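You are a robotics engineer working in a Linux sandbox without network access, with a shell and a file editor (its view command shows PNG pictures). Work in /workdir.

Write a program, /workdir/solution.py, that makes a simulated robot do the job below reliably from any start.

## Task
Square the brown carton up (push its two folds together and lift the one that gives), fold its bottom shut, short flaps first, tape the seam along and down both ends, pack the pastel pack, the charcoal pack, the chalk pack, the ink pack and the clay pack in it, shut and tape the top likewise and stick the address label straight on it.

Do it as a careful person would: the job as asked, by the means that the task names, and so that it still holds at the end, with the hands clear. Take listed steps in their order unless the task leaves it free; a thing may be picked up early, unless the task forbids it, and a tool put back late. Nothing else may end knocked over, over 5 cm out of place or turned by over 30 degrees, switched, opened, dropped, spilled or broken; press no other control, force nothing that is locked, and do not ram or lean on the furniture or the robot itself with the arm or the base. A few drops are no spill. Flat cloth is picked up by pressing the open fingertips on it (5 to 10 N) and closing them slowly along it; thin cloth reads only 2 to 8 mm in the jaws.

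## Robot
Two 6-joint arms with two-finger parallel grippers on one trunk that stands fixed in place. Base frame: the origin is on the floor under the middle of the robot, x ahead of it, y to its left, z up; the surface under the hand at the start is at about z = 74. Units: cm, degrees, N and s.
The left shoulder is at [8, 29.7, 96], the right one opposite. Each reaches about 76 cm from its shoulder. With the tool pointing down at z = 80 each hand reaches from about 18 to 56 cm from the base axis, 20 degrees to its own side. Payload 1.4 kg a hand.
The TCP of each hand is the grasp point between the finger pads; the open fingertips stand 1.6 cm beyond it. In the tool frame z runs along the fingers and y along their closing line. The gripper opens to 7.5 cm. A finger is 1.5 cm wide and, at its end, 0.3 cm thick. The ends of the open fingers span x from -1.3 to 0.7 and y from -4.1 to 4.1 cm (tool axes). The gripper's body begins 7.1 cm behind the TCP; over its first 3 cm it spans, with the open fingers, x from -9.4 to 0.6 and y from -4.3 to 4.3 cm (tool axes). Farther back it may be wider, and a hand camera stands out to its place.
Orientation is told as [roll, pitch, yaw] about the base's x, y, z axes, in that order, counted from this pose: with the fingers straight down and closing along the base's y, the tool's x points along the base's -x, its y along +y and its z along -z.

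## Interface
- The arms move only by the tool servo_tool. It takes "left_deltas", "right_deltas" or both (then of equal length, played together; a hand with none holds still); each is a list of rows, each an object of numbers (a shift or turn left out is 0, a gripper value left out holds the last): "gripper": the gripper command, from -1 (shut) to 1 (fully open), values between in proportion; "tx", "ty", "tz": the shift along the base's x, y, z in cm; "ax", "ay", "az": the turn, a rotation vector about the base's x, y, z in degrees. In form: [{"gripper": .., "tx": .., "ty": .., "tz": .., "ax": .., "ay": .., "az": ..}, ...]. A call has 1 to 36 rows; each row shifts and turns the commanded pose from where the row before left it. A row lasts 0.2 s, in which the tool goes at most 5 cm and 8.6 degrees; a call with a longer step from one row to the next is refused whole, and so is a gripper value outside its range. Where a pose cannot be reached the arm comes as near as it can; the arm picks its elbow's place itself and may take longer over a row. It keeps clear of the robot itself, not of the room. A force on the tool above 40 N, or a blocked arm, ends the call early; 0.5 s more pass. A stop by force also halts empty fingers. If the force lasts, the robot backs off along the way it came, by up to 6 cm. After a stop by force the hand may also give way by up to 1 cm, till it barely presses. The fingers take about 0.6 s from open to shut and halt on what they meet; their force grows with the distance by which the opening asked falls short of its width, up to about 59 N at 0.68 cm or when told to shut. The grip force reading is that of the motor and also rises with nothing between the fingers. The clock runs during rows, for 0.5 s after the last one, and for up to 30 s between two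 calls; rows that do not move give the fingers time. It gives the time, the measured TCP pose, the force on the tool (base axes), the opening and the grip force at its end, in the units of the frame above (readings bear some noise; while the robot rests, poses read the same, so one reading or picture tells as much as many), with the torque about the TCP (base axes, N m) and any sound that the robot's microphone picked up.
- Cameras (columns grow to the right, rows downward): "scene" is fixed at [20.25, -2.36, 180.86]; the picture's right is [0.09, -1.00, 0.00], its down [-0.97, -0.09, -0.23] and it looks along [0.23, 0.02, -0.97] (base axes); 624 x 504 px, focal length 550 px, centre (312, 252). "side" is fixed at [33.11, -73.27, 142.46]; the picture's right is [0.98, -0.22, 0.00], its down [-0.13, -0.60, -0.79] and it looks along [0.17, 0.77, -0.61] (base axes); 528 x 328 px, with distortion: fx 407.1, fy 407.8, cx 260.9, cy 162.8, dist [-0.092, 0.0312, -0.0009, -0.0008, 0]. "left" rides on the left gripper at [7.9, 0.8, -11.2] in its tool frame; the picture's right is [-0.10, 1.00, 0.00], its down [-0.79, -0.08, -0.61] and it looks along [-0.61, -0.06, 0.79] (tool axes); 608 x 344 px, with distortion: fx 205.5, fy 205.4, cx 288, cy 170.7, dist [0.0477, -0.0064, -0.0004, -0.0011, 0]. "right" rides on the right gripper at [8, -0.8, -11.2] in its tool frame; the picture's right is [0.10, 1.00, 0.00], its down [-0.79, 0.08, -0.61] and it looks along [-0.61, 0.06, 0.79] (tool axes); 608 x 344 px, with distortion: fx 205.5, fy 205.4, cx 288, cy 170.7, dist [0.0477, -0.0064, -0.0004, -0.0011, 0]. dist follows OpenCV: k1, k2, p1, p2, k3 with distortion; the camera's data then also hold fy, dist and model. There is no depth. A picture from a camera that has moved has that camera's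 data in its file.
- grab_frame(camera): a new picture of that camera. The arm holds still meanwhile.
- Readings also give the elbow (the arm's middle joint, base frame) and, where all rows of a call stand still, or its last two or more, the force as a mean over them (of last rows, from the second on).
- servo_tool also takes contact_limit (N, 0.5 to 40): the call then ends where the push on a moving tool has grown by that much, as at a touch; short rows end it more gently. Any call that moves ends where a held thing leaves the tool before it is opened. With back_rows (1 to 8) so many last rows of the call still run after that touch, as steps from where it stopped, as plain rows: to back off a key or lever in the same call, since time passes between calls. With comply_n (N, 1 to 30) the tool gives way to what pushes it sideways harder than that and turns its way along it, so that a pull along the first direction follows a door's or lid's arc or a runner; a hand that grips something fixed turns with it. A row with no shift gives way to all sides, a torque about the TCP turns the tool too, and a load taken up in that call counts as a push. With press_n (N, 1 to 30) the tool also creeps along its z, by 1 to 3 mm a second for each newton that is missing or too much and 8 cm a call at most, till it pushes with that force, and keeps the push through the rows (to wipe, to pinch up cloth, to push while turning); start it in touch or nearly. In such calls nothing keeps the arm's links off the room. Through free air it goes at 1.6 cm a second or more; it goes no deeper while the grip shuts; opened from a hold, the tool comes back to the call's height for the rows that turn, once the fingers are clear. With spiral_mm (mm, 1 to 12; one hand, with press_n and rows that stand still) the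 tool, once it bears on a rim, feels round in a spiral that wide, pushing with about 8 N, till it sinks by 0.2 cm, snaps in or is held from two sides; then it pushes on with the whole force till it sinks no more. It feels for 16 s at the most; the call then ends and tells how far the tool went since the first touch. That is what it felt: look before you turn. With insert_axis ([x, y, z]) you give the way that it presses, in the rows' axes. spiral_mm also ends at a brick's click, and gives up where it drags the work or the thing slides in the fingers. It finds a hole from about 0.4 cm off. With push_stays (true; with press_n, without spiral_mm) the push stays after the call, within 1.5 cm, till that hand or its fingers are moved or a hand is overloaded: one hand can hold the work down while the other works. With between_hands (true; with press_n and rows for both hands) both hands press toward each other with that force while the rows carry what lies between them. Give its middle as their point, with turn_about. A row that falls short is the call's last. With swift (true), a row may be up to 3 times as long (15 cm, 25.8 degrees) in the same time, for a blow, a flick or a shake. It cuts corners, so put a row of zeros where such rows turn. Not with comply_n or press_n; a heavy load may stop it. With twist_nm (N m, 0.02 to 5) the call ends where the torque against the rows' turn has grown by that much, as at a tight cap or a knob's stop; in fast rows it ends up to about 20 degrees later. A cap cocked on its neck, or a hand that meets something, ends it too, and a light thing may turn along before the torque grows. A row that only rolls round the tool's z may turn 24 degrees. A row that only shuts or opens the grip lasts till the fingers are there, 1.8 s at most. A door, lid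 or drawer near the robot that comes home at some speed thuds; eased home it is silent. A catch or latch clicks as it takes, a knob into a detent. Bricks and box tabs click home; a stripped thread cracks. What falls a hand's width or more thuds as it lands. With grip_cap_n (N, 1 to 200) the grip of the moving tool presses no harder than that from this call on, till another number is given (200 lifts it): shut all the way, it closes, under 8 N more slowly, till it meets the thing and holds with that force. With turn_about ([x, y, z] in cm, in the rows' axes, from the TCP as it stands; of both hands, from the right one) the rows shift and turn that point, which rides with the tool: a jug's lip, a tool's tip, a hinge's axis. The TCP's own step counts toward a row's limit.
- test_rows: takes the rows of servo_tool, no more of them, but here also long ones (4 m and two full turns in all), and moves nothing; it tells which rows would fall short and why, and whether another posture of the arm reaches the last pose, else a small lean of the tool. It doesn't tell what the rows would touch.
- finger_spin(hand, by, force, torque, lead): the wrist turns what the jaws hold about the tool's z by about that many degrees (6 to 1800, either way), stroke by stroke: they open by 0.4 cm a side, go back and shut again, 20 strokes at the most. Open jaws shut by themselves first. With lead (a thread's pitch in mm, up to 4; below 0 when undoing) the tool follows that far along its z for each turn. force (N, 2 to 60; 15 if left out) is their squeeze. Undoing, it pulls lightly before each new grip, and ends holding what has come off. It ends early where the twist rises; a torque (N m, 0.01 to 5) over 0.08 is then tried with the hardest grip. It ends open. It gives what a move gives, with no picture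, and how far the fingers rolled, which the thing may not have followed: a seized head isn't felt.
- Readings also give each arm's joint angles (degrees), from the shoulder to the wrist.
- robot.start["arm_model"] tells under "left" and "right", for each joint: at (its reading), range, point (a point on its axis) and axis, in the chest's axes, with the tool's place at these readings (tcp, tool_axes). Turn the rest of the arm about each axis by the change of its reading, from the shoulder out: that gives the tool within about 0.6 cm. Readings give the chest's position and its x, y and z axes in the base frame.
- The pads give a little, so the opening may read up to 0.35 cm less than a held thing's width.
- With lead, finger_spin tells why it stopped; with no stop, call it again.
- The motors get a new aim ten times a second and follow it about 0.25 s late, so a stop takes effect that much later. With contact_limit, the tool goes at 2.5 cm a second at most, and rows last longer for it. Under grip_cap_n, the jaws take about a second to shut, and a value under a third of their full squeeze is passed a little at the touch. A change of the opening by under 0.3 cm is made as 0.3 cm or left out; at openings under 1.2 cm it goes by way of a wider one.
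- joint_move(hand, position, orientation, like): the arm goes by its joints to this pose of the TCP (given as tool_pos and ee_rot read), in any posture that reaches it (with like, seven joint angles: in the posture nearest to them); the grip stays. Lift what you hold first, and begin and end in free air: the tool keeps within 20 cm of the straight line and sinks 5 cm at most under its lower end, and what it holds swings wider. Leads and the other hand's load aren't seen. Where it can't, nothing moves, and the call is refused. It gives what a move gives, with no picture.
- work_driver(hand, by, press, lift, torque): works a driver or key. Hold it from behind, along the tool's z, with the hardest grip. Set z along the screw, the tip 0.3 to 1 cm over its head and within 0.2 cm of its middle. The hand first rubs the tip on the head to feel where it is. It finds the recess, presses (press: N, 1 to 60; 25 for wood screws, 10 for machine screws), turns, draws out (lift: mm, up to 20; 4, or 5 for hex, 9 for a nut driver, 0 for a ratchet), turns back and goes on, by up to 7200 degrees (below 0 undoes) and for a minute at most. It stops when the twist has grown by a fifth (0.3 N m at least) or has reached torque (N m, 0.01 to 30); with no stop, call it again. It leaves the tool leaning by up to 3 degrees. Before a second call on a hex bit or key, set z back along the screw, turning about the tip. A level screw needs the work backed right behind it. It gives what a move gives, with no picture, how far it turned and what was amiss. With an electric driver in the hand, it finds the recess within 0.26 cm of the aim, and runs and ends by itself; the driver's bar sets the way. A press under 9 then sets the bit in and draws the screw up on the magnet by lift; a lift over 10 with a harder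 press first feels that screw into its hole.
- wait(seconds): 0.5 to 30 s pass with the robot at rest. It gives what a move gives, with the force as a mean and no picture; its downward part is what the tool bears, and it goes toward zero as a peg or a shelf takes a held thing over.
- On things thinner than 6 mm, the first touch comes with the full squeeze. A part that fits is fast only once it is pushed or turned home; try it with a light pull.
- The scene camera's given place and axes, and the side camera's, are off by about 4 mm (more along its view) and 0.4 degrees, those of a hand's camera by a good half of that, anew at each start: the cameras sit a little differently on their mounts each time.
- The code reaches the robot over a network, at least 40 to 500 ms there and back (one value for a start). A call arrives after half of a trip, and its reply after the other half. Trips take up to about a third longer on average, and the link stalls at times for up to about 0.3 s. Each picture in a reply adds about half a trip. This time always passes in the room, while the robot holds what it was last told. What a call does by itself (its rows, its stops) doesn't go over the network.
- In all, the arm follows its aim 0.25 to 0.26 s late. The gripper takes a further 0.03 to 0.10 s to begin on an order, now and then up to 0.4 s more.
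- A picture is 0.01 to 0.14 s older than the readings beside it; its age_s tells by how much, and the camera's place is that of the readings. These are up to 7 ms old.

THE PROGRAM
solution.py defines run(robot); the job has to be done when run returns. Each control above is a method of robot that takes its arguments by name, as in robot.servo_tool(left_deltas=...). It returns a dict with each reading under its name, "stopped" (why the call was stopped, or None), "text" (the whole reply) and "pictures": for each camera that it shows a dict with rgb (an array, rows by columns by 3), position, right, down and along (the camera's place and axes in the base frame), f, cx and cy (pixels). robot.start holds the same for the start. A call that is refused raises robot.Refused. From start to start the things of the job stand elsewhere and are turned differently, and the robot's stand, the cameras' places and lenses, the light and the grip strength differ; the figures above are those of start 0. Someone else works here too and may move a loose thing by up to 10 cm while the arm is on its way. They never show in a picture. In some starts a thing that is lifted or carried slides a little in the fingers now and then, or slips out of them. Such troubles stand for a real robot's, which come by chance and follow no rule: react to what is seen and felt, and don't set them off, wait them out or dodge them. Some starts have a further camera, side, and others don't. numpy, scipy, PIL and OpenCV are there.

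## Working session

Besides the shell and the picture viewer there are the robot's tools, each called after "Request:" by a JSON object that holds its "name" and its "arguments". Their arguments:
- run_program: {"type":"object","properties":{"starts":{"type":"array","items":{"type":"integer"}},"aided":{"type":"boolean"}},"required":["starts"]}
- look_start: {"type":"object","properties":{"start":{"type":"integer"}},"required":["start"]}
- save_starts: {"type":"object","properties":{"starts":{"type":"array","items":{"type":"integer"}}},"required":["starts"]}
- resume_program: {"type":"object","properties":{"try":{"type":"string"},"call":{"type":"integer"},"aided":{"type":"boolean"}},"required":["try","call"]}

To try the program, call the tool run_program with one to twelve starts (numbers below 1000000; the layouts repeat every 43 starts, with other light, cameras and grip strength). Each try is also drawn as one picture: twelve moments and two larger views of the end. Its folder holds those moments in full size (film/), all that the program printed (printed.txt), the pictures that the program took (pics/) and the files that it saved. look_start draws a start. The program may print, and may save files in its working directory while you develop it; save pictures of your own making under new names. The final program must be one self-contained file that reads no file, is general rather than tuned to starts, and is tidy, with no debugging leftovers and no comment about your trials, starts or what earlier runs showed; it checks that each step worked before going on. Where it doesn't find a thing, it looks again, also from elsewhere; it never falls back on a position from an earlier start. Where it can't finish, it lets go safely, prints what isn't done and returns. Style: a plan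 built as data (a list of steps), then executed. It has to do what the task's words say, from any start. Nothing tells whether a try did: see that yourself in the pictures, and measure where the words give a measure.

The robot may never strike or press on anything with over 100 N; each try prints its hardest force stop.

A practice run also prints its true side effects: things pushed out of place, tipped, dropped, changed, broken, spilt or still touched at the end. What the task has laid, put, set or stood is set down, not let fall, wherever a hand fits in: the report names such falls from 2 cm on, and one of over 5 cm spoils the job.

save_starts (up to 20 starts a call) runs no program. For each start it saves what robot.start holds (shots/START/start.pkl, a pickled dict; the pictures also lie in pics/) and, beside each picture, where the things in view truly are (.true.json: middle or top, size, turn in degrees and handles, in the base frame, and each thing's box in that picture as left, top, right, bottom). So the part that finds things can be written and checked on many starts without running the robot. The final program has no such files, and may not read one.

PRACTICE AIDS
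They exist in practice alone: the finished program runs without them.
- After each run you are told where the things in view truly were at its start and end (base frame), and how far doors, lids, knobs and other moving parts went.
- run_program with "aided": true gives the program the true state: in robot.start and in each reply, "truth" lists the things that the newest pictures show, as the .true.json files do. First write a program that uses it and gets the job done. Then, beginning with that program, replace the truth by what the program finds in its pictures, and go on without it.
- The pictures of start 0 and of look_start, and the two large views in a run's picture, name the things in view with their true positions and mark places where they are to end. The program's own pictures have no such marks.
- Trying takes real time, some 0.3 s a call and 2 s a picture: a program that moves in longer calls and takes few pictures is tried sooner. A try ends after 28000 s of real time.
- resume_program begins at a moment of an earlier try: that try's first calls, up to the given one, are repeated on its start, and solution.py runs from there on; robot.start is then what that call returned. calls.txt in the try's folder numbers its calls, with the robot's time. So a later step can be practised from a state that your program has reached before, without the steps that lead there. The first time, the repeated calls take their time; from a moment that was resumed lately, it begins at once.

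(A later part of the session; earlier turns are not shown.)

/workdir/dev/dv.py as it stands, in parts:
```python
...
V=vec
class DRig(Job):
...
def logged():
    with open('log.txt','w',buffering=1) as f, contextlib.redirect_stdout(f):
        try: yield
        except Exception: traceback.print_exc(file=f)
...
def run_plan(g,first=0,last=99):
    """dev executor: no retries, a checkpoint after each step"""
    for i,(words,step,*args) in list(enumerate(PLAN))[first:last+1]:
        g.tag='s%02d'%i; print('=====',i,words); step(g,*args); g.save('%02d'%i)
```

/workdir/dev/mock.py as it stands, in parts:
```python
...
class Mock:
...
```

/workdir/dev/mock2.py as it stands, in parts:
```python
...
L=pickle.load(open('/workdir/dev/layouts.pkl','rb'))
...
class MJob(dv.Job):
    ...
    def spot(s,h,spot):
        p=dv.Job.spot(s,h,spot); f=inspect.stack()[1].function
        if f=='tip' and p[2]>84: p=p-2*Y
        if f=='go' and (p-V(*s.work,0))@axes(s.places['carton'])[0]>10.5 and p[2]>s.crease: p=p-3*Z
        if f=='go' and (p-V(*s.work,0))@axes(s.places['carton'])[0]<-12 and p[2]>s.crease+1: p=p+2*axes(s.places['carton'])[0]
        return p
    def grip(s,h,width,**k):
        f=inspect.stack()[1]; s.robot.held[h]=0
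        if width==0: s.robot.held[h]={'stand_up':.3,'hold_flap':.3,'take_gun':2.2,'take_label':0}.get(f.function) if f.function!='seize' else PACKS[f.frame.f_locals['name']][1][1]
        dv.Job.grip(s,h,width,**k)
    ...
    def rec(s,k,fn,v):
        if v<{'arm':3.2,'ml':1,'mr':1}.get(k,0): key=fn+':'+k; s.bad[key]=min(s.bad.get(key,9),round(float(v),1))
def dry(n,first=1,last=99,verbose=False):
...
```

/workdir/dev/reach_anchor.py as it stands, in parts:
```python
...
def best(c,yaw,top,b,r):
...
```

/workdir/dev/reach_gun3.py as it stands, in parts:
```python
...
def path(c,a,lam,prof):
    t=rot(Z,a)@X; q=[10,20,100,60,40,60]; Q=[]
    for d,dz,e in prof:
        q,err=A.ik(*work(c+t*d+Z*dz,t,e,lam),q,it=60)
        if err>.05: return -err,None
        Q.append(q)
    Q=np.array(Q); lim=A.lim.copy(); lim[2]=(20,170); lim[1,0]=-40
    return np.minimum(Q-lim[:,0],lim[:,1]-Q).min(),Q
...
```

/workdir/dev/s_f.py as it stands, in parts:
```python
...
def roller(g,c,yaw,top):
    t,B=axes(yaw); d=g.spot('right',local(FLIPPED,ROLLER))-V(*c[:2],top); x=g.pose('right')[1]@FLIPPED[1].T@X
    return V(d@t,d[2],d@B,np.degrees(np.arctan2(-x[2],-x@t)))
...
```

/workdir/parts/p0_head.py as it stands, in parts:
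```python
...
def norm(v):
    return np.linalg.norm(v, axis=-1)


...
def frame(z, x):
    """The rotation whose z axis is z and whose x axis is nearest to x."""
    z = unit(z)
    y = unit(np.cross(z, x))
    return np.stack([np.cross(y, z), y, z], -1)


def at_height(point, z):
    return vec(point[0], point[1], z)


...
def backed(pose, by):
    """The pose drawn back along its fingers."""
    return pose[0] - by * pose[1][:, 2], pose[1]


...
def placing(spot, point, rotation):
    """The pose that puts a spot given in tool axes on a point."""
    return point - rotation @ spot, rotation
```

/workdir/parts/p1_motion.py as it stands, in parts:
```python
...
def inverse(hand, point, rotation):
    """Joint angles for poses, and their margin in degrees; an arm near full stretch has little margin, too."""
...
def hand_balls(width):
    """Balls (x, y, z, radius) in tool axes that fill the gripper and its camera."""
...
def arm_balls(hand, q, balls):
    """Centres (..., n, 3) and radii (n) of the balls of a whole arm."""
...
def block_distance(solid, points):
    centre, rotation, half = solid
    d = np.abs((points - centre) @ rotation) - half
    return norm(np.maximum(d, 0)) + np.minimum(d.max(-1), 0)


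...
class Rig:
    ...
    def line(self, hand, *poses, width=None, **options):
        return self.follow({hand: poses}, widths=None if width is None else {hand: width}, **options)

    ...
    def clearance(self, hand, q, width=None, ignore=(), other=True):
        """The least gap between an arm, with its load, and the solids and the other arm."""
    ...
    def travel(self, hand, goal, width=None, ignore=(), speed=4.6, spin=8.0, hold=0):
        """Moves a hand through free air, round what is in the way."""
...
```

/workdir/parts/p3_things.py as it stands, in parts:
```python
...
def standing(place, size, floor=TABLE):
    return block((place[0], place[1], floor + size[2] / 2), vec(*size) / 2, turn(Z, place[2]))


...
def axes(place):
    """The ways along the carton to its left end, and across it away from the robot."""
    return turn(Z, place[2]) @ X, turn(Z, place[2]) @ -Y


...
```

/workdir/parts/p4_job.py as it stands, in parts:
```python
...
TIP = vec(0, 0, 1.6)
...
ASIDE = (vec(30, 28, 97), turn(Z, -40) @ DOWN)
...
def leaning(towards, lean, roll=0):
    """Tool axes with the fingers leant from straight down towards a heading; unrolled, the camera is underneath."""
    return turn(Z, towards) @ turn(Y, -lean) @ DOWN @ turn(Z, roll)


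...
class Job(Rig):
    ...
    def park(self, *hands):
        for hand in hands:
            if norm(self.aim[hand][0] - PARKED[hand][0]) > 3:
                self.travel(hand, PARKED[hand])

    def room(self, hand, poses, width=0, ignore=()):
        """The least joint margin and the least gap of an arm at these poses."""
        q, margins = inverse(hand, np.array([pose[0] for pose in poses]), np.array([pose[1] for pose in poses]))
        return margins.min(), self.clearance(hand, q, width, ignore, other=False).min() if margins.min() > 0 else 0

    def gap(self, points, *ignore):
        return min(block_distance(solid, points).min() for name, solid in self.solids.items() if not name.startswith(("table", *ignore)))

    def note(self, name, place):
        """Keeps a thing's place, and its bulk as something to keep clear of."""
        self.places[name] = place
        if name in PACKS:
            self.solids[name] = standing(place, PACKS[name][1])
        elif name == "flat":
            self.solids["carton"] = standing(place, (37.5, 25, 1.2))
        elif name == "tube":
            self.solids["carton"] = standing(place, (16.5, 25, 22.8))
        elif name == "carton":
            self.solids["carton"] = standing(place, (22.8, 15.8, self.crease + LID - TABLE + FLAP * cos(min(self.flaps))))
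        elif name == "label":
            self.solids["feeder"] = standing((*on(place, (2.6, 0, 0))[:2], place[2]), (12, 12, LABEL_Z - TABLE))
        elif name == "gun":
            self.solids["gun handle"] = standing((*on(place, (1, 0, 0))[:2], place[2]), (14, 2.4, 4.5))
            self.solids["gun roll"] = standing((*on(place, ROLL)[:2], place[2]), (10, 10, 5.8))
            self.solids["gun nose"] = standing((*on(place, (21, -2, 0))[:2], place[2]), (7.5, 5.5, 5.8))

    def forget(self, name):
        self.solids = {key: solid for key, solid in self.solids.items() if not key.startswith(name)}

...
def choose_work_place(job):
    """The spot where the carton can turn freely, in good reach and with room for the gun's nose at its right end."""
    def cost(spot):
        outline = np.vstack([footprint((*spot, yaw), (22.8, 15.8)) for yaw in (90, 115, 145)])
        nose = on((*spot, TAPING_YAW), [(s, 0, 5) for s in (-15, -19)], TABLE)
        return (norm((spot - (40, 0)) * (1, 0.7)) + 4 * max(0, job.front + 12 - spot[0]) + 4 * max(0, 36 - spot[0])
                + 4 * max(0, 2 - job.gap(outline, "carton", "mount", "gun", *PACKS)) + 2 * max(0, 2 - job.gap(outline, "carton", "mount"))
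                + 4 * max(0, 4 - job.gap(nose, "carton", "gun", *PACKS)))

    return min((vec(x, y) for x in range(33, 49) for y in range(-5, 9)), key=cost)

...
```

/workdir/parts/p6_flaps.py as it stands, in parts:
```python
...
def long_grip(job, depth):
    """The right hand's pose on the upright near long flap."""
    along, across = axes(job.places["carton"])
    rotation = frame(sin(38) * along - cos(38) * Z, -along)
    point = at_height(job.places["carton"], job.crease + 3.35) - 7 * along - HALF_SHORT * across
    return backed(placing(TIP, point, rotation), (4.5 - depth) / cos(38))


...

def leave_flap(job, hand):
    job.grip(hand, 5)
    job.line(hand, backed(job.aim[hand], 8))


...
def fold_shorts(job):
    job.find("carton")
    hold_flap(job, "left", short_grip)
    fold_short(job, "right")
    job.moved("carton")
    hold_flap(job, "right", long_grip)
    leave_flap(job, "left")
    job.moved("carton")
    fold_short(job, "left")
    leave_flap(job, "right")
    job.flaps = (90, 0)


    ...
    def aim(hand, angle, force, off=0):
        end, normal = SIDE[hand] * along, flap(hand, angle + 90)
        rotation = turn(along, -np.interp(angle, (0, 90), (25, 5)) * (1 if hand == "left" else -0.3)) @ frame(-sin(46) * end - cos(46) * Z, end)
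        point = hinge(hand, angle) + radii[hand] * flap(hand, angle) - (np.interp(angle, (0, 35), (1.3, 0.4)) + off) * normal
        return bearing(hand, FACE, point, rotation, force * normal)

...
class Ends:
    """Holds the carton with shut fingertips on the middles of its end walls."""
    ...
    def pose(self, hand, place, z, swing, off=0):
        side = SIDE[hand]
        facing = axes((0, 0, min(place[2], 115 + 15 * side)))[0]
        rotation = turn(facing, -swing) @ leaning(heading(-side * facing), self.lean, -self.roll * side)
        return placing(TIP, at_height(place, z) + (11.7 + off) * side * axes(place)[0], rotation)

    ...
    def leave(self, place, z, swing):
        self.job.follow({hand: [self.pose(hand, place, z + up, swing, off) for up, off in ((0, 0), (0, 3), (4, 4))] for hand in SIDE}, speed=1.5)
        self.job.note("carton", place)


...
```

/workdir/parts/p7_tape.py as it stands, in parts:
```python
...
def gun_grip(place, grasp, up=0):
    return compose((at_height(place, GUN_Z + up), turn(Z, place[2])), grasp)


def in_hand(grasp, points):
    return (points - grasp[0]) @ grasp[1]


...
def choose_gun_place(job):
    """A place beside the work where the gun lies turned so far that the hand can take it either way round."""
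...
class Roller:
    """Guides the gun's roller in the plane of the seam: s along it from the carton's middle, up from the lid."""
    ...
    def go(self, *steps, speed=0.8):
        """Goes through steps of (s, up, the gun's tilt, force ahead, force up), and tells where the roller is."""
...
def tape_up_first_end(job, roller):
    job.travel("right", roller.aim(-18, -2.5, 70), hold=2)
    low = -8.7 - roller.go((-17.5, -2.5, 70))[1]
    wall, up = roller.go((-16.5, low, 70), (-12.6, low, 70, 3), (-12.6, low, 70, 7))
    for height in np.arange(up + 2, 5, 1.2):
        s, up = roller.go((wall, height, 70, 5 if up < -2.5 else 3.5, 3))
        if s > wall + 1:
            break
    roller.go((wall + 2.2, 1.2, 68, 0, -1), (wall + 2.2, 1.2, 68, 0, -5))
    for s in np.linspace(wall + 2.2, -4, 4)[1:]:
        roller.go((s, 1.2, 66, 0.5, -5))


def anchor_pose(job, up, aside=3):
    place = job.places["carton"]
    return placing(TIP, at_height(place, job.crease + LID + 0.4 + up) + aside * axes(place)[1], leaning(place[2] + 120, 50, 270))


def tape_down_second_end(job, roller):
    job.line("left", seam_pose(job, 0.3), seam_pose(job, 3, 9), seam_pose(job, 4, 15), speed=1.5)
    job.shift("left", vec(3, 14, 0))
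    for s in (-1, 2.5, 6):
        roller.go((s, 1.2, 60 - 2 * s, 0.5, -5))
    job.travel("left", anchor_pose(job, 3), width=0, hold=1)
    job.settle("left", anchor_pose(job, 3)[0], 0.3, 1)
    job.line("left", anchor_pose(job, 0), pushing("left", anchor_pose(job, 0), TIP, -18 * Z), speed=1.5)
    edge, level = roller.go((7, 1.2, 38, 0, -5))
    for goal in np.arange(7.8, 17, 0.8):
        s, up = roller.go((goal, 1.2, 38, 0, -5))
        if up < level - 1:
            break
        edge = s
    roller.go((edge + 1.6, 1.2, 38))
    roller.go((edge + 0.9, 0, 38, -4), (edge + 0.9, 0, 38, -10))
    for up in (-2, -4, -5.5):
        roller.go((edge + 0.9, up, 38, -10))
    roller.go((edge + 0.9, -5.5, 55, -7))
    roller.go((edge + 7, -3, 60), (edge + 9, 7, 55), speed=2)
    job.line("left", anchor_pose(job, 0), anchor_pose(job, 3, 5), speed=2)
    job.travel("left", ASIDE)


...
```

View /workdir/start0/pics/000_scene.png

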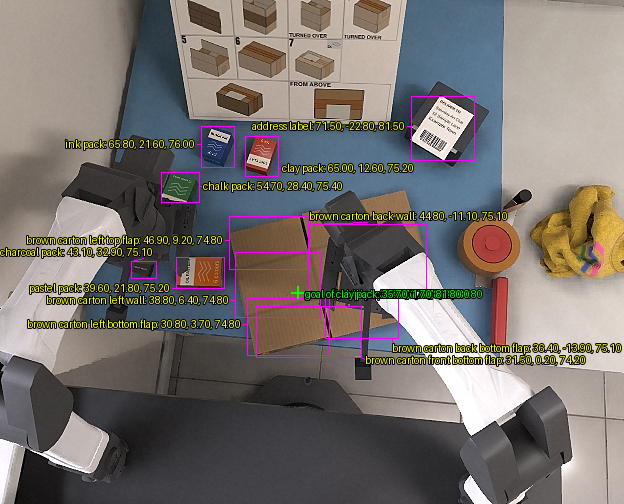

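```bash
cd /workdir/dev; cat > scanw.py <<'E'
from mock2 import *
from multiprocessing import Pool
def one(W):
    n=14; m=Mock(n); g=MJob(m); g.bad={}; g.front,so,P=L[n]; g.solids.update(so); g.forget('things'); g.forget('board')
    for k,p in P.items():
        if k not in PACKS: g.note(k,p.copy())
    g.places['label']=P['label']; g.forget('feeder')
    g.places['gun home'],g.work=g.places['gun'],V(*W); g.park(*SIDE); out='W%s'%(W,)
    g.front=W[0]-10
    for i,(words,step,*args) in list(enumerate(dv.PLAN))[2:]:
        if step is dv.pack or i in (20,): continue
        g.bad={}
        try: step(g,*args)
        except dv.Failed as e: g.bad['FAIL']=str(e)[:40]; g.load=dict.fromkeys(SIDE,NO_LOAD)
        g.bad={k:v for k,v in g.bad.items() if 'gun' not in k and not (k=='fold_longs:arm' and v>0.9) and not (k.endswith('end:arm') and v>2.7)}
        if g.bad: out+=' |%d '%i+' '.join('%s %s'%kv for kv in g.bad.items())
    return out
if __name__=='__main__':
    with Pool(6) as p:
        for o in p.imap(one,eval(sys.argv[1])): print(o)
E
nproc; time python3 scanw.py "[(x,y) for x in (38,40,42,43) for y in (-2,0,2)]"
```

```text
2multiprocessing.pool.RemoteTraceback: 
"""
Traceback (most recent call last):
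  File "/workdir/dev/scanw.py", line 13, in one
    try: step(g,*args)
         ~~~~^^^^^^^^^
  File "/workdir/parts/p7_tape.py", line 83, in turn_gun
    job.places["gun rest"] = choose_gun_place(job)
                             ~~~~~~~~~~~~~~~~^^^^^
  File "/workdir/parts/p7_tape.py", line 74, in choose_gun_place
    for value, place in sorted(((cost(place), place) for place in places), key=lambda item: item[0]):
                        ~~~~~~^^^^^^^^^^^^^^^^^^^^^^^^^^^^^^^^^^^^^^^^^^^^^^^^^^^^^^^^^^^^^^^^^^^^^^
  File "/workdir/parts/p7_tape.py", line 74, in <genexpr>
    for value, place in sorted(((cost(place), place) for place in places), key=lambda item: item[0]):
                                 ~~~~^^^^^^^
  File "/workdir/parts/p7_tape.py", line 64, in cost
    gap = min((block_distance(job.solids[name], centres) - GUN_BALLS[:, 3]).min() for name in ("cloth", "feeder"))
  File "/workdir/parts/p7_tape.py", line 64, in <genexpr>
    gap = min((block_distance(job.solids[name], centres) - GUN_BALLS[:, 3]).min() for name in ("cloth", "feeder"))
                              ~~~~~~~~~~^^^^^^
KeyError: 'feeder'
"""

The above exception was the direct cause of the following exception:

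Traceback (most recent call last):
  File "/workdir/dev/scanw.py", line 20, in <module>
    for o in p.imap(one,eval(sys.argv[1])): print(o)
             ~~~~~~^^^^^^^^^^^^^^^^^^^^^^^
KeyError: 'feeder'

real	0m3.810s
user	0m6.887s
sys	0m0.460s
```

```bash
cd /workdir/dev; sed -i "s/g.places\['label'\]=P\['label'\]; g.forget('feeder')/pass/; s/Pool(6)/Pool(2)/; s/if 'gun' not in k and/if 'gun' not in k and 'feeder' not in k and/" scanw.py; export OMP_NUM_THREADS=1 OPENBLAS_NUM_THREADS=1; time python3 scanw.py "[(x,y) for x in (38,40,42,43) for y in (-2,0,2)]"
```

```text
W(38, -2) |6 carry:mount -0.0 leave:mount -1.0 |9 take>:mount -1.0 carry:mount -1.0 |18 carry:mount -0.3 leave:mount -3.6 |19 hold_seam>:mount -1.9 |21 take>:mount -2.0 carry:mount -1.6
W(38, 0) |6 carry:mount -0.0 leave:mount -1.0 leave:wall -0.8 |8 hold_seam>:wall -0.2 |9 take>:mount -1.0 carry:mount -1.0 |18 carry:mount -0.3 leave:mount -3.6 |19 hold_seam>:mount -2.2 |21 take>:mount -2.0 carry:mount -1.6
W(38, 2) |6 carry:mount -0.0 leave:mount -1.0 leave:wall -1.5 |8 hold_seam>:wall -0.7 tape_down_second_end:arm 2.4 |9 take>:mount -1.0 carry:mount -1.0 |18 carry:mount -0.3 leave:mount -3.6 |19 hold_seam>:mount -1.3 tape_down_second_end:arm 2.7 |21 take>:mount -2.0 carry:mount -1.6
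W(40, -2) |4 hold_flap>:mr 0.8 |6 leave:mount -0.4 |9 take>:mount -0.1 |18 leave:mount -1.6 |19 hold_seam>:mount -0.2 |21 take>:mount -0.3
W(40, 0) |6 leave:mount -0.4 |9 take>:mount -0.1 |18 leave:mount -1.6 |19 hold_seam>:mount -0.9 |21 take>:mount -0.3
W(40, 2) |6 leave:mount -0.4 |8 tape_down_second_end:arm 1.8 |9 take>:mount -0.1 |18 leave:mount -1.6 |21 take>:mount -0.3
W(42, -2) |4 FAIL the right arm cannot reach [ 38. -17. 10 |5 fold_longs:mr 0.9
W(42, 0) |8 tape_down_second_end:arm 2.2
W(42, 2) |8 tape_down_second_end:arm 1.2 tape_down_second_end>:arm 3.0 |19 tape_down_second_end:arm 2.7
W(43, -2) |4 FAIL the right arm cannot reach [ 39. -17. 10 |5 fold_longs:mr -0.9 |6 take>:mr -0.2
W(43, 0) |4 hold_flap>:mr 0.1 leave_flap:mr 0.8 |8 tape_down_second_end:arm 1.9
W(43, 2) |6 leave:mr 1.0 |8 tape_down_second_end:arm 0.9 tape_down_second_end>:arm 2.8 |19 tape_down_second_end:arm 2.5
real	0m26.185s
user	0m48.610s
sys	0m2.298s
```

```bash
cd /workdir/dev; cat > tmp.py <<'E'
from mock2 import *
g=MJob(Mock(14))
for W in ((40,0),(42,-2),(43,0),(45,0),(45,3)):
  for yaw in (105,):
    g.places['carton']=V(*W,yaw)
    for d in (-2,4.5):
        q,m=inverse('right',*dv.long_grip(g,d)); print(W,yaw,d,q.round(),m.round(1))
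for W in ((40,0),(43,0),(45,0),(45,3)):
    e=dv.Ends(g,50,10,5)
    for h in SIDE:
      for z in (87.8,80.8):
        print(W,h,z,[ (inverse(h,*e.pose(h,V(*W,145),z+up,10,off))[0].round(),inverse(h,*e.pose(h,V(*W,145),z+up,10,off))[1].round(1)) for up,off in ((0,0),(4,4))])
E
python3 tmp.py | sed 's/array//g; s/np.float64//g'
```

```text
(40, 0) 105 -2 [ 16.  13.  82.  85.  52. -89.] 3.3
(40, 0) 105 4.5 [ 24.  12.  98.  63.  53. -78.] 25.3
(42, -2) 105 -2 [ 11.  17.  76.  89.  52. -94.] -1.1
(42, -2) 105 4.5 [ 20.  15.  94.  67.  52. -84.] 21.1
(43, 0) 105 -2 [ 14.  20.  72.  88.  52. -91.] 0.1
(43, 0) 105 4.5 [ 22.  18.  90.  66.  52. -81.] 22.0
(45, 0) 105 -2 [ 14.  25.  65.  91.  52. -92.] -2.6
(45, 0) 105 4.5 [ 21.  23.  84.  68.  52. -82.] 19.5
(45, 3) 105 -2 [ 18.  26.  64.  88.  52. -86.] 0.3
(45, 3) 105 4.5 [ 25.  24.  82.  66.  53. -77.] 20.9
(40, 0) left 87.8 [(([ 45., -13., 152.,  -9.,  93.,  -1.]), (23.5)), (([ 47., -30., 151.,   9.,  94.,   1.]), (24.0))]
(40, 0) left 80.8 [(([ 45.,   5., 159., -35.,  93.,  -1.]), (15.8)), (([ 47., -18., 163., -16.,  94.,   1.]), (11.9))]
(40, 0) right 87.8 [(([ 15.,  40.,  79.,  45.,  41., -72.]), (19.2)), (([ 12.,  47.,  57.,  64.,  40., -78.]), (8.2))]
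(40, 0) right 80.8 [(([ 15.,  46.,  86.,  33.,  41., -72.]), (23.5)), (([ 12.,  49.,  69.,  50.,  40., -78.]), (13.6))]
(43, 0) left 87.8 [(([ 40.,  -8., 147., -10.,  89.,  -4.]), (27.8)), (([ 41., -24., 148.,   5.,  90.,  -3.]), (27.1))]
(43, 0) left 80.8 [(([ 40.,   9., 154., -34.,  89.,  -4.]), (20.7)), (([ 41., -12., 159., -18.,  90.,  -3.]), (15.9))]
(43, 0) right 87.8 [(([ 14.,  47.,  66.,  52.,  41., -73.]), (12.0)), (([ 11.,  59.,  35.,  75.,  40., -79.]), (1.1))]
(43, 0) right 80.8 [(([ 14.,  52.,  73.,  40.,  41., -73.]), (16.0)), (([ 11.,  58.,  52.,  58.,  40., -79.]), (6.2))]
(45, 0) left 87.8 [(([ 37.,  -4., 144., -11.,  87.,  -6.]), (31.0)), (([ 38., -20., 145.,   4.,  87.,  -5.]), (29.6))]
(45, 0) left 80.8 [(([ 37.,  11., 151., -33.,  87.,  -6.]), (24.4)), (([ 38.,  -7., 156., -19.,  87.,  -5.]), (19.0))]
(45, 0) right 87.8 [(([ 14.,  53.,  55.,  58.,  41., -74.]), (7.2)), (([ 11.,  70.,  14.,  86.,  40., -79.]), (-8.2))]
(45, 0) right 80.8 [(([ 14.,  57.,  64.,  45.,  41., -74.]), (11.0)), (([ 11.,  67.,  35.,  67.,  40., -79.]), (1.3))]
(45, 3) left 87.8 [(([ 32.,  -8., 147., -10.,  82.,  -9.]), (27.6)), (([ 31., -24., 148.,   6.,  82., -10.]), (27.0))]
(45, 3) left 80.8 [(([ 32.,   8., 154., -33.,  82.,  -9.]), (20.5)), (([ 31., -12., 159., -17.,  82., -10.]), (15.8))]
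(45, 3) right 87.8 [(([ 17.,  54.,  53.,  55.,  42., -69.]), (6.4)), (([ 14.,  70.,  14.,  82.,  41., -74.]), (-8.2))]
(45, 3) right 80.8 [(([ 17.,  58.,  62.,  42.,  42., -69.]), (10.2)), (([ 14.,  68.,  34.,  64.,  41., -74.]), (0.9))]
```

```bash
cd /workdir/dev; cat > tmp.py <<'E'
from mock2 import *
g=MJob(Mock(14))
def gapat(anchor,R):
    ql,ml=inverse('left',*anchor); cl,rl=arm_balls('left',ql,hand_balls(0)); best=(99,)
    for st in ((6,1.2,48),(7,1.2,38),(11,1.2,38),(12.2,0,38),(12.2,-5.5,38),(12.2,-5.5,55),(18,-3,60),(20,7,55)):
        p=R.aim(*st); load=np.c_[dv.in_hand(dv.REVERSED,dv.GUN_BALLS[:,:3]),dv.GUN_BALLS[:,3]]
        qr,mr=inverse('right',*p); cr,rr=arm_balls('right',qr,np.vstack([hand_balls(2.2),load])); D=norm(cl[:,None]-cr)-rl[:,None]-rr
        n=len(hand_balls(0))+8; D[:,n:]+=2.5
        if D.min()<best[0]: best=(round(D.min(),1),st,tuple(map(int,np.unravel_index(D.argmin(),D.shape))))
    return best,round(float(ml),1),round(float(g.clearance('left',ql,0,('table','things','carton'),False)),1)
for W in ((40,0),(40,4),(43,0)):
  for cr in (91.3,84.3):
    g.crease=cr; g.places['carton']=place=V(*W,145); R=dv.Roller(g)
    for s,aside,hd,lean,roll in ((0,3,120,50,270),(0,4,120,50,270),(0,3,130,50,270),(0,3,110,50,270),(0,3,120,58,270),(2,4,120,55,270),(-2,4,120,55,270),(0,4,120,55,300),(0,4,120,55,250)):
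        a=placing(dv.TIP,at_height(place,cr+0.95)+aside*axes(place)[1]+s*axes(place)[0],dv.leaning(145+hd,lean,roll))
        print(W,cr,(s,aside,hd,lean,roll),*gapat(a,R))
E
python3 tmp.py | sed 's/array//g; s/np.float64//g' | awk 'NR<=9 || (NR>18 && NR<=45)'
```

```text
(40, 0) 91.3 (0, 3, 120, 50, 270) ((2.7), (20, 7, 55), (0, 8)) 22.1 10.6
(40, 0) 91.3 (0, 4, 120, 50, 270) ((3.1), (20, 7, 55), (0, 8)) 21.0 10.4
(40, 0) 91.3 (0, 3, 130, 50, 270) ((1.2), (12.2, -5.5, 55), (36, 37)) 31.2 10.1
(40, 0) 91.3 (0, 3, 110, 50, 270) ((3.5), (20, 7, 55), (0, 8)) 12.7 11.2
(40, 0) 91.3 (0, 3, 120, 58, 270) ((3.3), (20, 7, 55), (0, 8)) 25.3 10.3
(40, 0) 91.3 (2, 4, 120, 55, 270) ((3.7), (20, 7, 55), (0, 9)) 26.9 9.9
(40, 0) 91.3 (-2, 4, 120, 55, 270) ((3.5), (20, 7, 55), (0, 8)) 18.7 10.6
(40, 0) 91.3 (0, 4, 120, 55, 300) ((3.0), (20, 7, 55), (0, 8)) 22.7 10.4
(40, 0) 91.3 (0, 4, 120, 55, 250) ((3.5), (7, 1.2, 38), (36, 37)) 24.4 10.1
(40, 4) 91.3 (0, 3, 120, 50, 270) ((0.6), (20, 7, 55), (0, 8)) 22.9 9.7
(40, 4) 91.3 (0, 4, 120, 50, 270) ((1.1), (20, 7, 55), (0, 8)) 21.5 9.6
(40, 4) 91.3 (0, 3, 130, 50, 270) ((0.7), (20, 7, 55), (0, 12)) 32.1 9.3
(40, 4) 91.3 (0, 3, 110, 50, 270) ((1.6), (12.2, 0, 38), (7, 17)) 13.7 10.3
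(40, 4) 91.3 (0, 3, 120, 58, 270) ((1.3), (20, 7, 55), (0, 8)) 25.2 9.4
(40, 4) 91.3 (2, 4, 120, 55, 270) ((1.6), (20, 7, 55), (0, 8)) 26.6 9.1
(40, 4) 91.3 (-2, 4, 120, 55, 270) ((1.8), (20, 7, 55), (0, 8)) 19.0 9.7
(40, 4) 91.3 (0, 4, 120, 55, 300) ((0.8), (20, 7, 55), (0, 8)) 23.1 9.6
(40, 4) 91.3 (0, 4, 120, 55, 250) ((1.9), (20, 7, 55), (0, 8)) 24.2 9.2
(40, 4) 84.3 (0, 3, 120, 50, 270) ((1.0), (20, 7, 55), (7, 9)) 27.9 10.0
(40, 4) 84.3 (0, 4, 120, 50, 270) ((1.1), (20, 7, 55), (7, 9)) 26.5 9.8
(40, 4) 84.3 (0, 3, 130, 50, 270) ((1.2), (12.2, -5.5, 55), (36, 37)) 37.5 9.6
(40, 4) 84.3 (0, 3, 110, 50, 270) ((1.0), (20, 7, 55), (7, 9)) 18.3 10.4
(40, 4) 84.3 (0, 3, 120, 58, 270) ((1.3), (20, 7, 55), (7, 9)) 29.4 9.7
(40, 4) 84.3 (2, 4, 120, 55, 270) ((1.6), (20, 7, 55), (7, 9)) 31.3 9.3
(40, 4) 84.3 (-2, 4, 120, 55, 270) ((1.2), (20, 7, 55), (7, 9)) 23.3 9.9
(40, 4) 84.3 (0, 4, 120, 55, 300) ((1.1), (20, 7, 55), (7, 9)) 28.3 9.8
(40, 4) 84.3 (0, 4, 120, 55, 250) ((1.5), (20, 7, 55), (7, 9)) 28.2 9.4
(43, 0) 91.3 (0, 3, 120, 50, 270) ((1.9), (20, 7, 55), (0, 9)) 15.0 10.8
(43, 0) 91.3 (0, 4, 120, 50, 270) ((2.4), (20, 7, 55), (0, 9)) 13.8 10.6
(43, 0) 91.3 (0, 3, 130, 50, 270) ((1.2), (12.2, -5.5, 55), (36, 37)) 24.2 10.3
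(43, 0) 91.3 (0, 3, 110, 50, 270) ((3.0), (20, 7, 55), (0, 37)) 5.6 10.6
(43, 0) 91.3 (0, 3, 120, 58, 270) ((2.4), (20, 7, 55), (0, 9)) 18.0 10.4
(43, 0) 91.3 (2, 4, 120, 55, 270) ((2.7), (20, 7, 55), (0, 9)) 19.7 10.1
(43, 0) 91.3 (-2, 4, 120, 55, 270) ((3.2), (20, 7, 55), (0, 9)) 11.4 10.8
(43, 0) 91.3 (0, 4, 120, 55, 300) ((2.0), (20, 7, 55), (0, 9)) 15.6 10.6
(43, 0) 91.3 (0, 4, 120, 55, 250) ((3.1), (20, 7, 55), (0, 9)) 17.0 10.2
```

```bash
cd /workdir/dev; sed -i 's/,(18,-3,60),(20,7,55)):/,(15,-5,57)):/; s/for s,aside,hd,lean,roll in (.*/for s,aside,hd,lean,roll in ((0,3,120,50,270),(0,4,120,55,260),(0,4,123,55,270),(1,4,120,58,270),(0,4,117,55,270)):/' tmp.py; python3 tmp.py | sed 's/array//g; s/np.float64//g'
```

```text
(40, 0) 91.3 (0, 3, 120, 50, 270) ((3.4), (12.2, -5.5, 55), (36, 37)) 22.1 10.6
(40, 0) 91.3 (0, 4, 120, 55, 260) ((4.4), (12.2, -5.5, 55), (36, 37)) 23.5 10.2
(40, 0) 91.3 (0, 4, 123, 55, 270) ((4.0), (12.2, -5.5, 55), (36, 37)) 26.0 10.1
(40, 0) 91.3 (1, 4, 120, 58, 270) ((5.0), (15, -5, 57), (36, 37)) 26.0 10.0
(40, 0) 91.3 (0, 4, 117, 55, 270) ((5.0), (12.2, -5.5, 38), (7, 23)) 19.7 10.4
(40, 0) 84.3 (0, 3, 120, 50, 270) ((3.4), (12.2, -5.5, 55), (36, 37)) 27.0 10.9
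(40, 0) 84.3 (0, 4, 120, 55, 260) ((4.4), (12.2, -5.5, 55), (36, 37)) 27.6 10.5
(40, 0) 84.3 (0, 4, 123, 55, 270) ((4.0), (12.2, -5.5, 55), (36, 37)) 30.4 10.4
(40, 0) 84.3 (1, 4, 120, 58, 270) ((5.0), (15, -5, 57), (36, 37)) 30.2 10.3
(40, 0) 84.3 (0, 4, 117, 55, 270) ((5.2), (12.2, 0, 38), (7, 23)) 24.0 10.7
(40, 4) 91.3 (0, 3, 120, 50, 270) ((1.8), (12.2, 0, 38), (7, 17)) 22.9 9.7
(40, 4) 91.3 (0, 4, 120, 55, 260) ((2.2), (12.2, 0, 38), (7, 17)) 23.4 9.3
(40, 4) 91.3 (0, 4, 123, 55, 270) ((2.2), (12.2, 0, 38), (7, 17)) 26.0 9.3
(40, 4) 91.3 (1, 4, 120, 58, 270) ((2.4), (12.2, 0, 38), (7, 17)) 25.5 9.1
(40, 4) 91.3 (0, 4, 117, 55, 270) ((2.1), (12.2, 0, 38), (7, 17)) 19.7 9.5
(40, 4) 84.3 (0, 3, 120, 50, 270) ((2.1), (11, 1.2, 38), (7, 23)) 27.9 10.0
(40, 4) 84.3 (0, 4, 120, 55, 260) ((2.7), (11, 1.2, 38), (7, 23)) 27.6 9.5
(40, 4) 84.3 (0, 4, 123, 55, 270) ((2.6), (11, 1.2, 38), (7, 23)) 30.6 9.5
(40, 4) 84.3 (1, 4, 120, 58, 270) ((2.8), (11, 1.2, 38), (7, 23)) 29.7 9.3
(40, 4) 84.3 (0, 4, 117, 55, 270) ((2.6), (11, 1.2, 38), (7, 23)) 24.1 9.7
(43, 0) 91.3 (0, 3, 120, 50, 270) ((3.4), (12.2, -5.5, 55), (36, 37)) 15.0 10.8
(43, 0) 91.3 (0, 4, 120, 55, 260) ((4.4), (12.2, -5.5, 55), (36, 37)) 16.2 10.3
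(43, 0) 91.3 (0, 4, 123, 55, 270) ((4.0), (12.2, -5.5, 55), (36, 37)) 18.7 10.3
(43, 0) 91.3 (1, 4, 120, 58, 270) ((4.7), (12.2, -5.5, 38), (7, 23)) 18.6 10.1
(43, 0) 91.3 (0, 4, 117, 55, 270) ((4.2), (12.2, -5.5, 38), (7, 23)) 12.4 10.6
(43, 0) 84.3 (0, 3, 120, 50, 270) ((3.4), (12.2, -5.5, 55), (36, 37)) 19.6 11.0
(43, 0) 84.3 (0, 4, 120, 55, 260) ((4.4), (12.2, -5.5, 55), (36, 37)) 20.1 10.5
(43, 0) 84.3 (0, 4, 123, 55, 270) ((4.0), (12.2, -5.5, 55), (36, 37)) 22.9 10.5
(43, 0) 84.3 (1, 4, 120, 58, 270) ((4.7), (12.2, 0, 38), (7, 23)) 22.5 10.4
(43, 0) 84.3 (0, 4, 117, 55, 270) ((4.3), (12.2, 0, 38), (7, 23)) 16.4 10.8
```

```bash
cd /workdir; python3 - <<'E'
import re
def sub(f,a,b,c=1):
    p='/workdir/parts/'+f; s=open(p).read(); assert s.count(a)>=1,(f,a); open(p,'w').write(s.replace(a,b) if c==0 else s.replace(a,b,c))
sub('p6_flaps.py','''    rotation = frame(sin(38) * along - cos(38) * Z, -along)
    point = at_height(job.places["carton"], job.crease + 3.35) - 7 * along - HALF_SHORT * across
    return backed(placing(TIP, point, rotation), (4.5 - depth) / cos(38))''','''    lean = 44 - 1.3 * depth
    point = at_height(job.places["carton"], job.crease + 7.85 - depth) + (0.6 * depth - 9.7) * along - HALF_SHORT * across
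    return placing(TIP, point, frame(sin(lean) * along - cos(lean) * Z, -along))''')
sub('p6_flaps.py','''def leave_flap(job, hand):
    job.grip(hand, 5)
    job.line(hand, backed(job.aim[hand], 8))''','''def leave_flap(job, hand, grip):
    job.grip(hand, 5)
    job.line(hand, grip(job, -2))''')
sub('p6_flaps.py','leave_flap(job, "left")','leave_flap(job, "left", short_grip)')
sub('p6_flaps.py','leave_flap(job, "right")','leave_flap(job, "right", long_grip)')
sub('p6_flaps.py','min(place[2], 115 + 15 * side)','min(place[2], 111 + 11 * side)')
sub('p6_flaps.py','((0, 0), (0, 3), (4, 4))','((0, 0), (0, 2.5), (3, 3))')
sub('p7_tape.py','def anchor_pose(job, up, aside=3):','def anchor_pose(job, up, aside=4):')
sub('p7_tape.py','leaning(place[2] + 120, 50, 270)','leaning(place[2] + 120, 55, 265)')
sub('p7_tape.py','''    roller.go((edge + 7, -3, 60), (edge + 9, 7, 55), speed=2)
    job.line("left", anchor_pose(job, 0), anchor_pose(job, 3, 5), speed=2)
    job.travel("left", ASIDE)
''','''    roller.go((edge + 4, -5, 57))
    job.line("left", anchor_pose(job, 0), anchor_pose(job, 3, 6), speed=2)
    job.travel("left", ASIDE)
    roller.go((edge + 7, -3, 60), (edge + 9, 7, 55), speed=2)
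''')
sub('p7_tape.py','''    job.travel("right", roller.aim(-18, -2.5, 70), hold=2)
    low = -8.7 - roller.go((-17.5, -2.5, 70))[1]
    wall, up = roller.go((-16.5, low, 70),''','''    job.travel("right", roller.aim(-17.5, -2.5, 70), hold=2)
    low = -8.7 - roller.go((-17, -2.5, 70))[1]
    wall, up = roller.go((-16, low, 70),''')
sub('p4_job.py','''            self.solids["gun roll"] = standing((*on(place, ROLL)[:2], place[2]), (10, 10, 5.8))
''','''            for yaw in (0, 60, 120):
                self.solids[f"gun roll {yaw}"] = standing((*on(place, ROLL)[:2], yaw), (9.8, 5.6, 5.6))
''')
sub('p4_job.py','''        return (norm((spot - (40, 0)) * (1, 0.7)) + 4 * max(0, job.front + 12 - spot[0]) + 4 * max(0, 36 - spot[0])
                + 4 * max(0, 2 - job.gap(outline, "carton", "mount", "gun", *PACKS)) + 2 * max(0, 2 - job.gap(outline, "carton", "mount"))
                + 4 * max(0, 4 - job.gap(nose, "carton", "gun", *PACKS)))

    return min((vec(x, y) for x in range(33, 49) for y in range(-5, 9)), key=cost)''','''        return (norm((spot - (40.5, 0)) * (1, 0.7)) + 4 * max(0, job.front + 9.5 - spot[0])
                + 4 * max(0, 2 - job.gap(outline, "carton", "mount", "gun", *PACKS)) + 4 * max(0, 3 - job.gap(nose, "carton", "gun", *PACKS)))

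    return min((vec(x, y) for x in np.arange(39, 44, 0.5) for y in np.arange(-2, 2.6, 0.5)), key=cost)''')
sub('p4_job.py','for s in (-15, -19)]','for s in (-14, -17)]')
E
cd dev; export OMP_NUM_THREADS=1 OPENBLAS_NUM_THREADS=1; sed -i "s/key=fn+':'+k;/key=fn+':'+k.rstrip(' 0126');/; s/{'arm':3.2,/{'arm':1.0 if fn=='fold_longs' else 3.0,/" mock2.py; (python3 mock2.py 0 2 3 8 9 10 12 13 16 18 > /tmp/a.txt & python3 mock2.py 20 23 24 26 27 28 31 34 37 39 > /tmp/b.txt; wait); cat /tmp/a.txt /tmp/b.txt
```

```text
0 f28 W[40  0] |8 tape_down_second_end:arm 2.9 |19 tape_down_second_end:arm 2.9 t853
2 f17 W[40  0] |8 tape_down_second_end:arm 2.9 |19 tape_down_second_end:arm 2.9 t829
3 f18 W[40  0] |8 tape_down_second_end:arm 2.9 |19 tape_down_second_end:arm 2.9 |22 take_label:mr 0.4 t842
8 f18 W[40  0] |6 leave:board -0.8 |7 take_gun>:board -0.0 |8 tape_up_first_end>:board -0.7 tape_up_first_end:board -0.2 tape_down_second_end:arm 2.9 |9 take>:board -0.5 |18 leave:board -0.8 |19 take_gun>:board -0.6 tape_up_first_end>:board -0.7 tape_up_first_end:board -0.2 tape_down_second_end:arm 2.9 |21 take>:board -0.4 t838
9 f22 W[40  0] |8 tape_down_second_end:arm 2.9 |19 tape_down_second_end:arm 2.9 |22 take_label:board -0.6 t860
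10 f33 W[42  0] |2 reach_folds:gun roll -0.2 |8 tape_down_second_end:arm 2.9 |19 tape_down_second_end:arm 2.9 t860
12 f34 W[43  0] |4 hold_flap>:mr 0.1 leave_flap:mr 0.1 |5 fold_longs:mr 0.5 |6 take>:mr 0.9 |8 tape_down_second_end:arm 2.9 |19 tape_down_second_end:arm 2.9 t859
13 f23 W[40  0] |2 reach_folds:chalk -0.4 reach_folds:gun roll -0.0 |8 tape_down_second_end:arm 2.9 |19 tape_down_second_end:arm 2.9 t844
16 f33 W[42  0] |2 reach_folds:chalk -1.0 reach_folds:gun roll -0.2 buckle:chalk -1.0 |8 tape_down_second_end:arm 2.9 |19 tape_down_second_end:arm 2.9 t837
18 f17 W[40  0] |2 buckle:ml -3.6 open_up:ml -3.4 open_up:gun roll -0.3 |8 tape_down_second_end:arm 2.9 |19 tape_down_second_end:arm 2.9 t826
20 f32 W[42  0] |2 reach_folds:gun roll -0.9 buckle:gun roll -0.5 |8 tape_down_second_end:arm 2.9 |19 tape_down_second_end:arm 2.9 t862
23 f24 W[40  0] |8 tape_down_second_end:arm 2.9 |19 tape_down_second_end:arm 2.9 |22 take_label>:gun roll -0.1 take_label>:gun nose -1.2 take_label:gun nose -1.2 t846
24 f18 W[40  0] |8 tape_down_second_end:arm 2.9 |19 tape_down_second_end:arm 2.9 t826
26 f34 W[43  0] |2 reach_folds:gun roll -2.1 buckle:gun roll -1.4 |4 hold_flap>:mr 0.1 leave_flap:mr 0.1 |5 fold_longs:mr 0.5 |6 take>:mr 0.9 |8 tape_down_second_end:arm 2.9 |19 tape_down_second_end:arm 2.9 |22 take_label>:gun nose -0.4 take_label:gun nose -0.4 t852
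27 f18 W[40  0] |2 reach_folds:gun roll -0.9 buckle:gun roll -0.6 |8 tape_down_second_end:arm 2.9 |19 tape_down_second_end:arm 2.9 |22 take_label>:gun nose -0.5 take_label:gun nose -0.4 t844
28 f33 W[43  0] |4 hold_flap>:mr 0.8 leave_flap:mr 0.8 |8 tape_down_second_end:arm 2.9 |19 tape_down_second_end:arm 2.9 t875
31 f28 W[40  0] |8 tape_down_second_end:arm 2.9 |19 tape_down_second_end:arm 2.9 t847
34 f18 W[40  1] |2 reach_folds:gun roll -2.2 buckle:gun roll -1.4 |6 leave:board -0.4 |7 take_gun>:board -0.3 |8 tape_up_first_end>:board -0.5 tape_up_first_end:board -0.0 tape_down_second_end:arm 2.9 |18 leave:board -0.4 |19 take_gun>:board -0.4 tape_up_first_end>:board -0.5 tape_up_first_end:board -0.0 tape_down_second_end:arm 2.9 |21 take>:board -0.0 t824
37 f16 W[40  0] |2 reach_folds:mount -0.3 buckle:mount -0.1 |7 take_gun:mount -0.5 |8 tape_down_second_end:arm 2.9 |19 tape_down_second_end:arm 2.9 |20 put_gun:mount -0.5 t845
39 f23 W[40  0] |8 tape_down_second_end:arm 2.9 |19 tape_down_second_end:arm 2.9 t863
```

```bash
cd /workdir/dev; export OMP_NUM_THREADS=1 OPENBLAS_NUM_THREADS=1; cat > tmp.py <<'E'
from mock2 import *
for n in (0,3,8,10,12,13,17,18,20,24,26,27,34,37,39):
    m=Mock(n); g=MJob(m); g.bad={}; g.front,so,P=L[n]; g.solids.update(so); g.forget('things')
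    for k,p in P.items(): g.note(k,p.copy())
    g.places['gun home'],g.work=g.places['gun'],dv.choose_work_place(g)
    p=dv.choose_gun_place(g); c=on(p,dv.GUN_BALLS[:,:3],GUN_Z); cl=so['cloth']
    rooms=[V(*g.room("right", [dv.gun_grip(p, grasp, up) for up in (0, 8)], 6, ("table", "gun","carton"))).round(1) for grasp in (dv.PLAIN, dv.REVERSED)]
    print(n,'f%.0f'%g.front,'home',P['gun'].round().astype(int),'rest',p,'gap flat %.1f'%(block_distance(g.solids['carton'],c)-dv.GUN_BALLS[:,3]).min(),'cloth',(cl[0]-cl[2])[:2].round(),(cl[0]+cl[2])[:2].round(),'%.1f'%(block_distance(cl,c)-dv.GUN_BALLS[:,3]).min(),*rooms)
E
python3 tmp.py
```

```text
0 f28 home [ 36 -36  -2] rest [ 32. -44.  39.] gap flat 3.5 cloth [ 45. -61.] [ 64. -43.] 5.1 [42.4  4.2] [15.7  6.2]
3 f18 home [ 27 -31   2] rest [ 26. -42.  32.] gap flat 5.3 cloth [ 37. -62.] [ 54. -44.] 5.8 [38.8  3.1] [14.3  1.9]
8 f18 home [ 30 -36  -1] rest [ 26. -42.  32.] gap flat 4.6 cloth [ 36. -51.] [ 48. -43.] 5.1 [38.8  2.6] [14.3  1.9]
10 f33 home [ 43 -27   2] rest [ 38. -38.  53.] gap flat 3.7 cloth [ 50. -47.] [ 63. -37.] 7.6 [38.5  5.2] [14.  6.]
12 f34 home [ 45 -32  -2] rest [ 42. -40.  53.] gap flat 0.9 cloth [ 51. -63.] [ 70. -43.] 7.8 [28.6  4.3] [14.3  4.2]
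13 f23 home [ 33 -31   3] rest [ 28. -40.  39.] gap flat 3.7 cloth [ 41. -60.] [ 55. -42.] 7.6 [40.8  5.6] [14.3  4.3]
17 f23 home [ 35 -35   9] rest [ 28. -40.  39.] gap flat 3.1 cloth [ 40. -62.] [ 58. -42.] 7.5 [40.8  5.1] [14.3  4.3]
18 f17 home [ 28 -23  16] rest [ 24. -42.  67.] gap flat 9.4 cloth [ 35. -38.] [ 47. -32.] 3.1 [26.2  3.9] [34.   2.4]
20 f32 home [ 42 -23  -4] rest [ 38. -38.  53.] gap flat 4.1 cloth [ 50. -57.] [ 68. -37.] 6.9 [38.5  4.6] [14.   5.5]
24 f18 home [ 29 -22  -1] rest [ 24. -40.  60.] gap flat 8.9 cloth [ 35. -52.] [ 54. -33.] 3.3 [26.6  3.6] [27.4  1.8]
26 f34 home [ 42 -30   3] rest [ 38. -38.  53.] gap flat -1.2 cloth [ 51. -53.] [ 64. -43.] 12.3 [38.5  8.9] [14.   8.8]
27 f18 home [ 27 -29   1] rest [ 26. -36.  46.] gap flat -1.2 cloth [ 35. -58.] [ 54. -43.] 9.9 [33.   4.1] [16.   2.8]
34 f18 home [ 27 -25   3] rest [ 26. -36.  46.] gap flat 3.3 cloth [ 35. -44.] [ 48. -37.] 5.5 [33.   2.2] [16.   2.8]
37 f16 home [ 23 -32  -7] rest [ 26. -42.  32.] gap flat 3.9 cloth [ 35. -70.] [ 65. -42.] 3.6 [38.8  1.5] [14.3  1.9]
39 f23 home [ 33 -35  13] rest [ 28. -40.  39.] gap flat 1.5 cloth [ 40. -63.] [ 59. -43.] 8.5 [40.8  5.6] [14.3  4.3]
```

```bash
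cd /workdir; cat > dev/ed.py <<'E'
def sub(f,a,b,c=1):
    import glob
    p=glob.glob('/workdir/parts/%s*.py'%f[:2])[0]; s=open(p).read(); assert s.count(a)>=1,(f,a); open(p,'w').write(s.replace(a,b) if c==0 else s.replace(a,b,c))
E
cd dev; python3 - <<'E'
from ed import sub
sub('p7','''        gap = min(gap, (norm(centres[:, :2] - job.work) - GUN_BALLS[:, 3]).min() - 16, centres[0, 0] - job.front - 4, place[0] - job.front)
''','''        gap = min(gap, (norm(centres[:, :2] - job.work) - GUN_BALLS[:, 3]).min() - 16, centres[0, 0] - job.front - 4, place[0] - job.front,
                  (block_distance(job.solids["carton"], centres) - GUN_BALLS[:, 3]).min() - 2.5)
''')
sub('p9','''    ("lay the gun ready", turn_gun),
''','')
sub('p9','''    ("square the carton up", square),
''','''    ("lay the gun ready", turn_gun),
    ("square the carton up", square),
''')
sub('p9','''    ("put the gun back", return_gun),
''','')
sub('p9','''    ("stick the label on", stick_label),
''','''    ("stick the label on", stick_label),
    ("put the gun back", return_gun),
''')
E
export OMP_NUM_THREADS=1 OPENBLAS_NUM_THREADS=1; sed -i "s/else 3.0,/else 2.8,/" mock2.py; (python3 mock2.py 0 2 3 8 9 10 12 13 16 18 > /tmp/a.txt & python3 mock2.py 20 23 24 26 27 28 31 34 37 39 > /tmp/b.txt; wait); cat /tmp/a.txt /tmp/b.txt | sed 's/[a-z_>]*:board -0.[0-9]//g'
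```

```text
0 f28 W[40  0] t850
2 f17 W[40  0] |21 take_label>:gun nose -0.3 take_label:gun nose -0.1 t831
3 f18 W[40  0] t841
8 f18 W[40  0] |7  |8    |9  |18  |19    |20  t838
9 f22 W[40  0] |21  t859
10 f33 W[42  0] t862
12 f34 W[43  0] |5 hold_flap>:mr 0.1 leave_flap:mr 0.1 |6 fold_longs:mr 0.5 t862
13 f23 W[40  0] |3 reach_folds:chalk -0.4 t846
16 f33 W[42  0] t840
18 f17 W[40  0] |3 buckle:ml -3.6 open_up:ml -3.4 t835
20 f32 W[42  0] t867
23 f24 W[40  0] t844
24 f18 W[40  0] t825
26 f34 W[43  0] |5 hold_flap>:mr 0.1 leave_flap:mr 0.1 |6 fold_longs:mr 0.5 t856
27 f18 W[40  0] t847
28 f33 W[43  0] |5 hold_flap>:mr 0.8 leave_flap:mr 0.8 t882
31 f28 W[40  0] t852
34 f18 W[40  1] |7  |8    |18  |19    t827
37 f16 W[40  0] |2 take_gun:mount -0.5 |3 reach_folds:mount -0.3 buckle:mount -0.1 |22 put_gun:mount -0.5 t854
39 f23 W[40  0] t869
```

```bash
cd /workdir; cat > solution.py <<'E'
import sys; sys.path.insert(0,'/workdir/dev')
from dv import *
def run(robot):
    with logged(): run_plan(DRig(robot),0,22)
E
```

```text
(no output)
```

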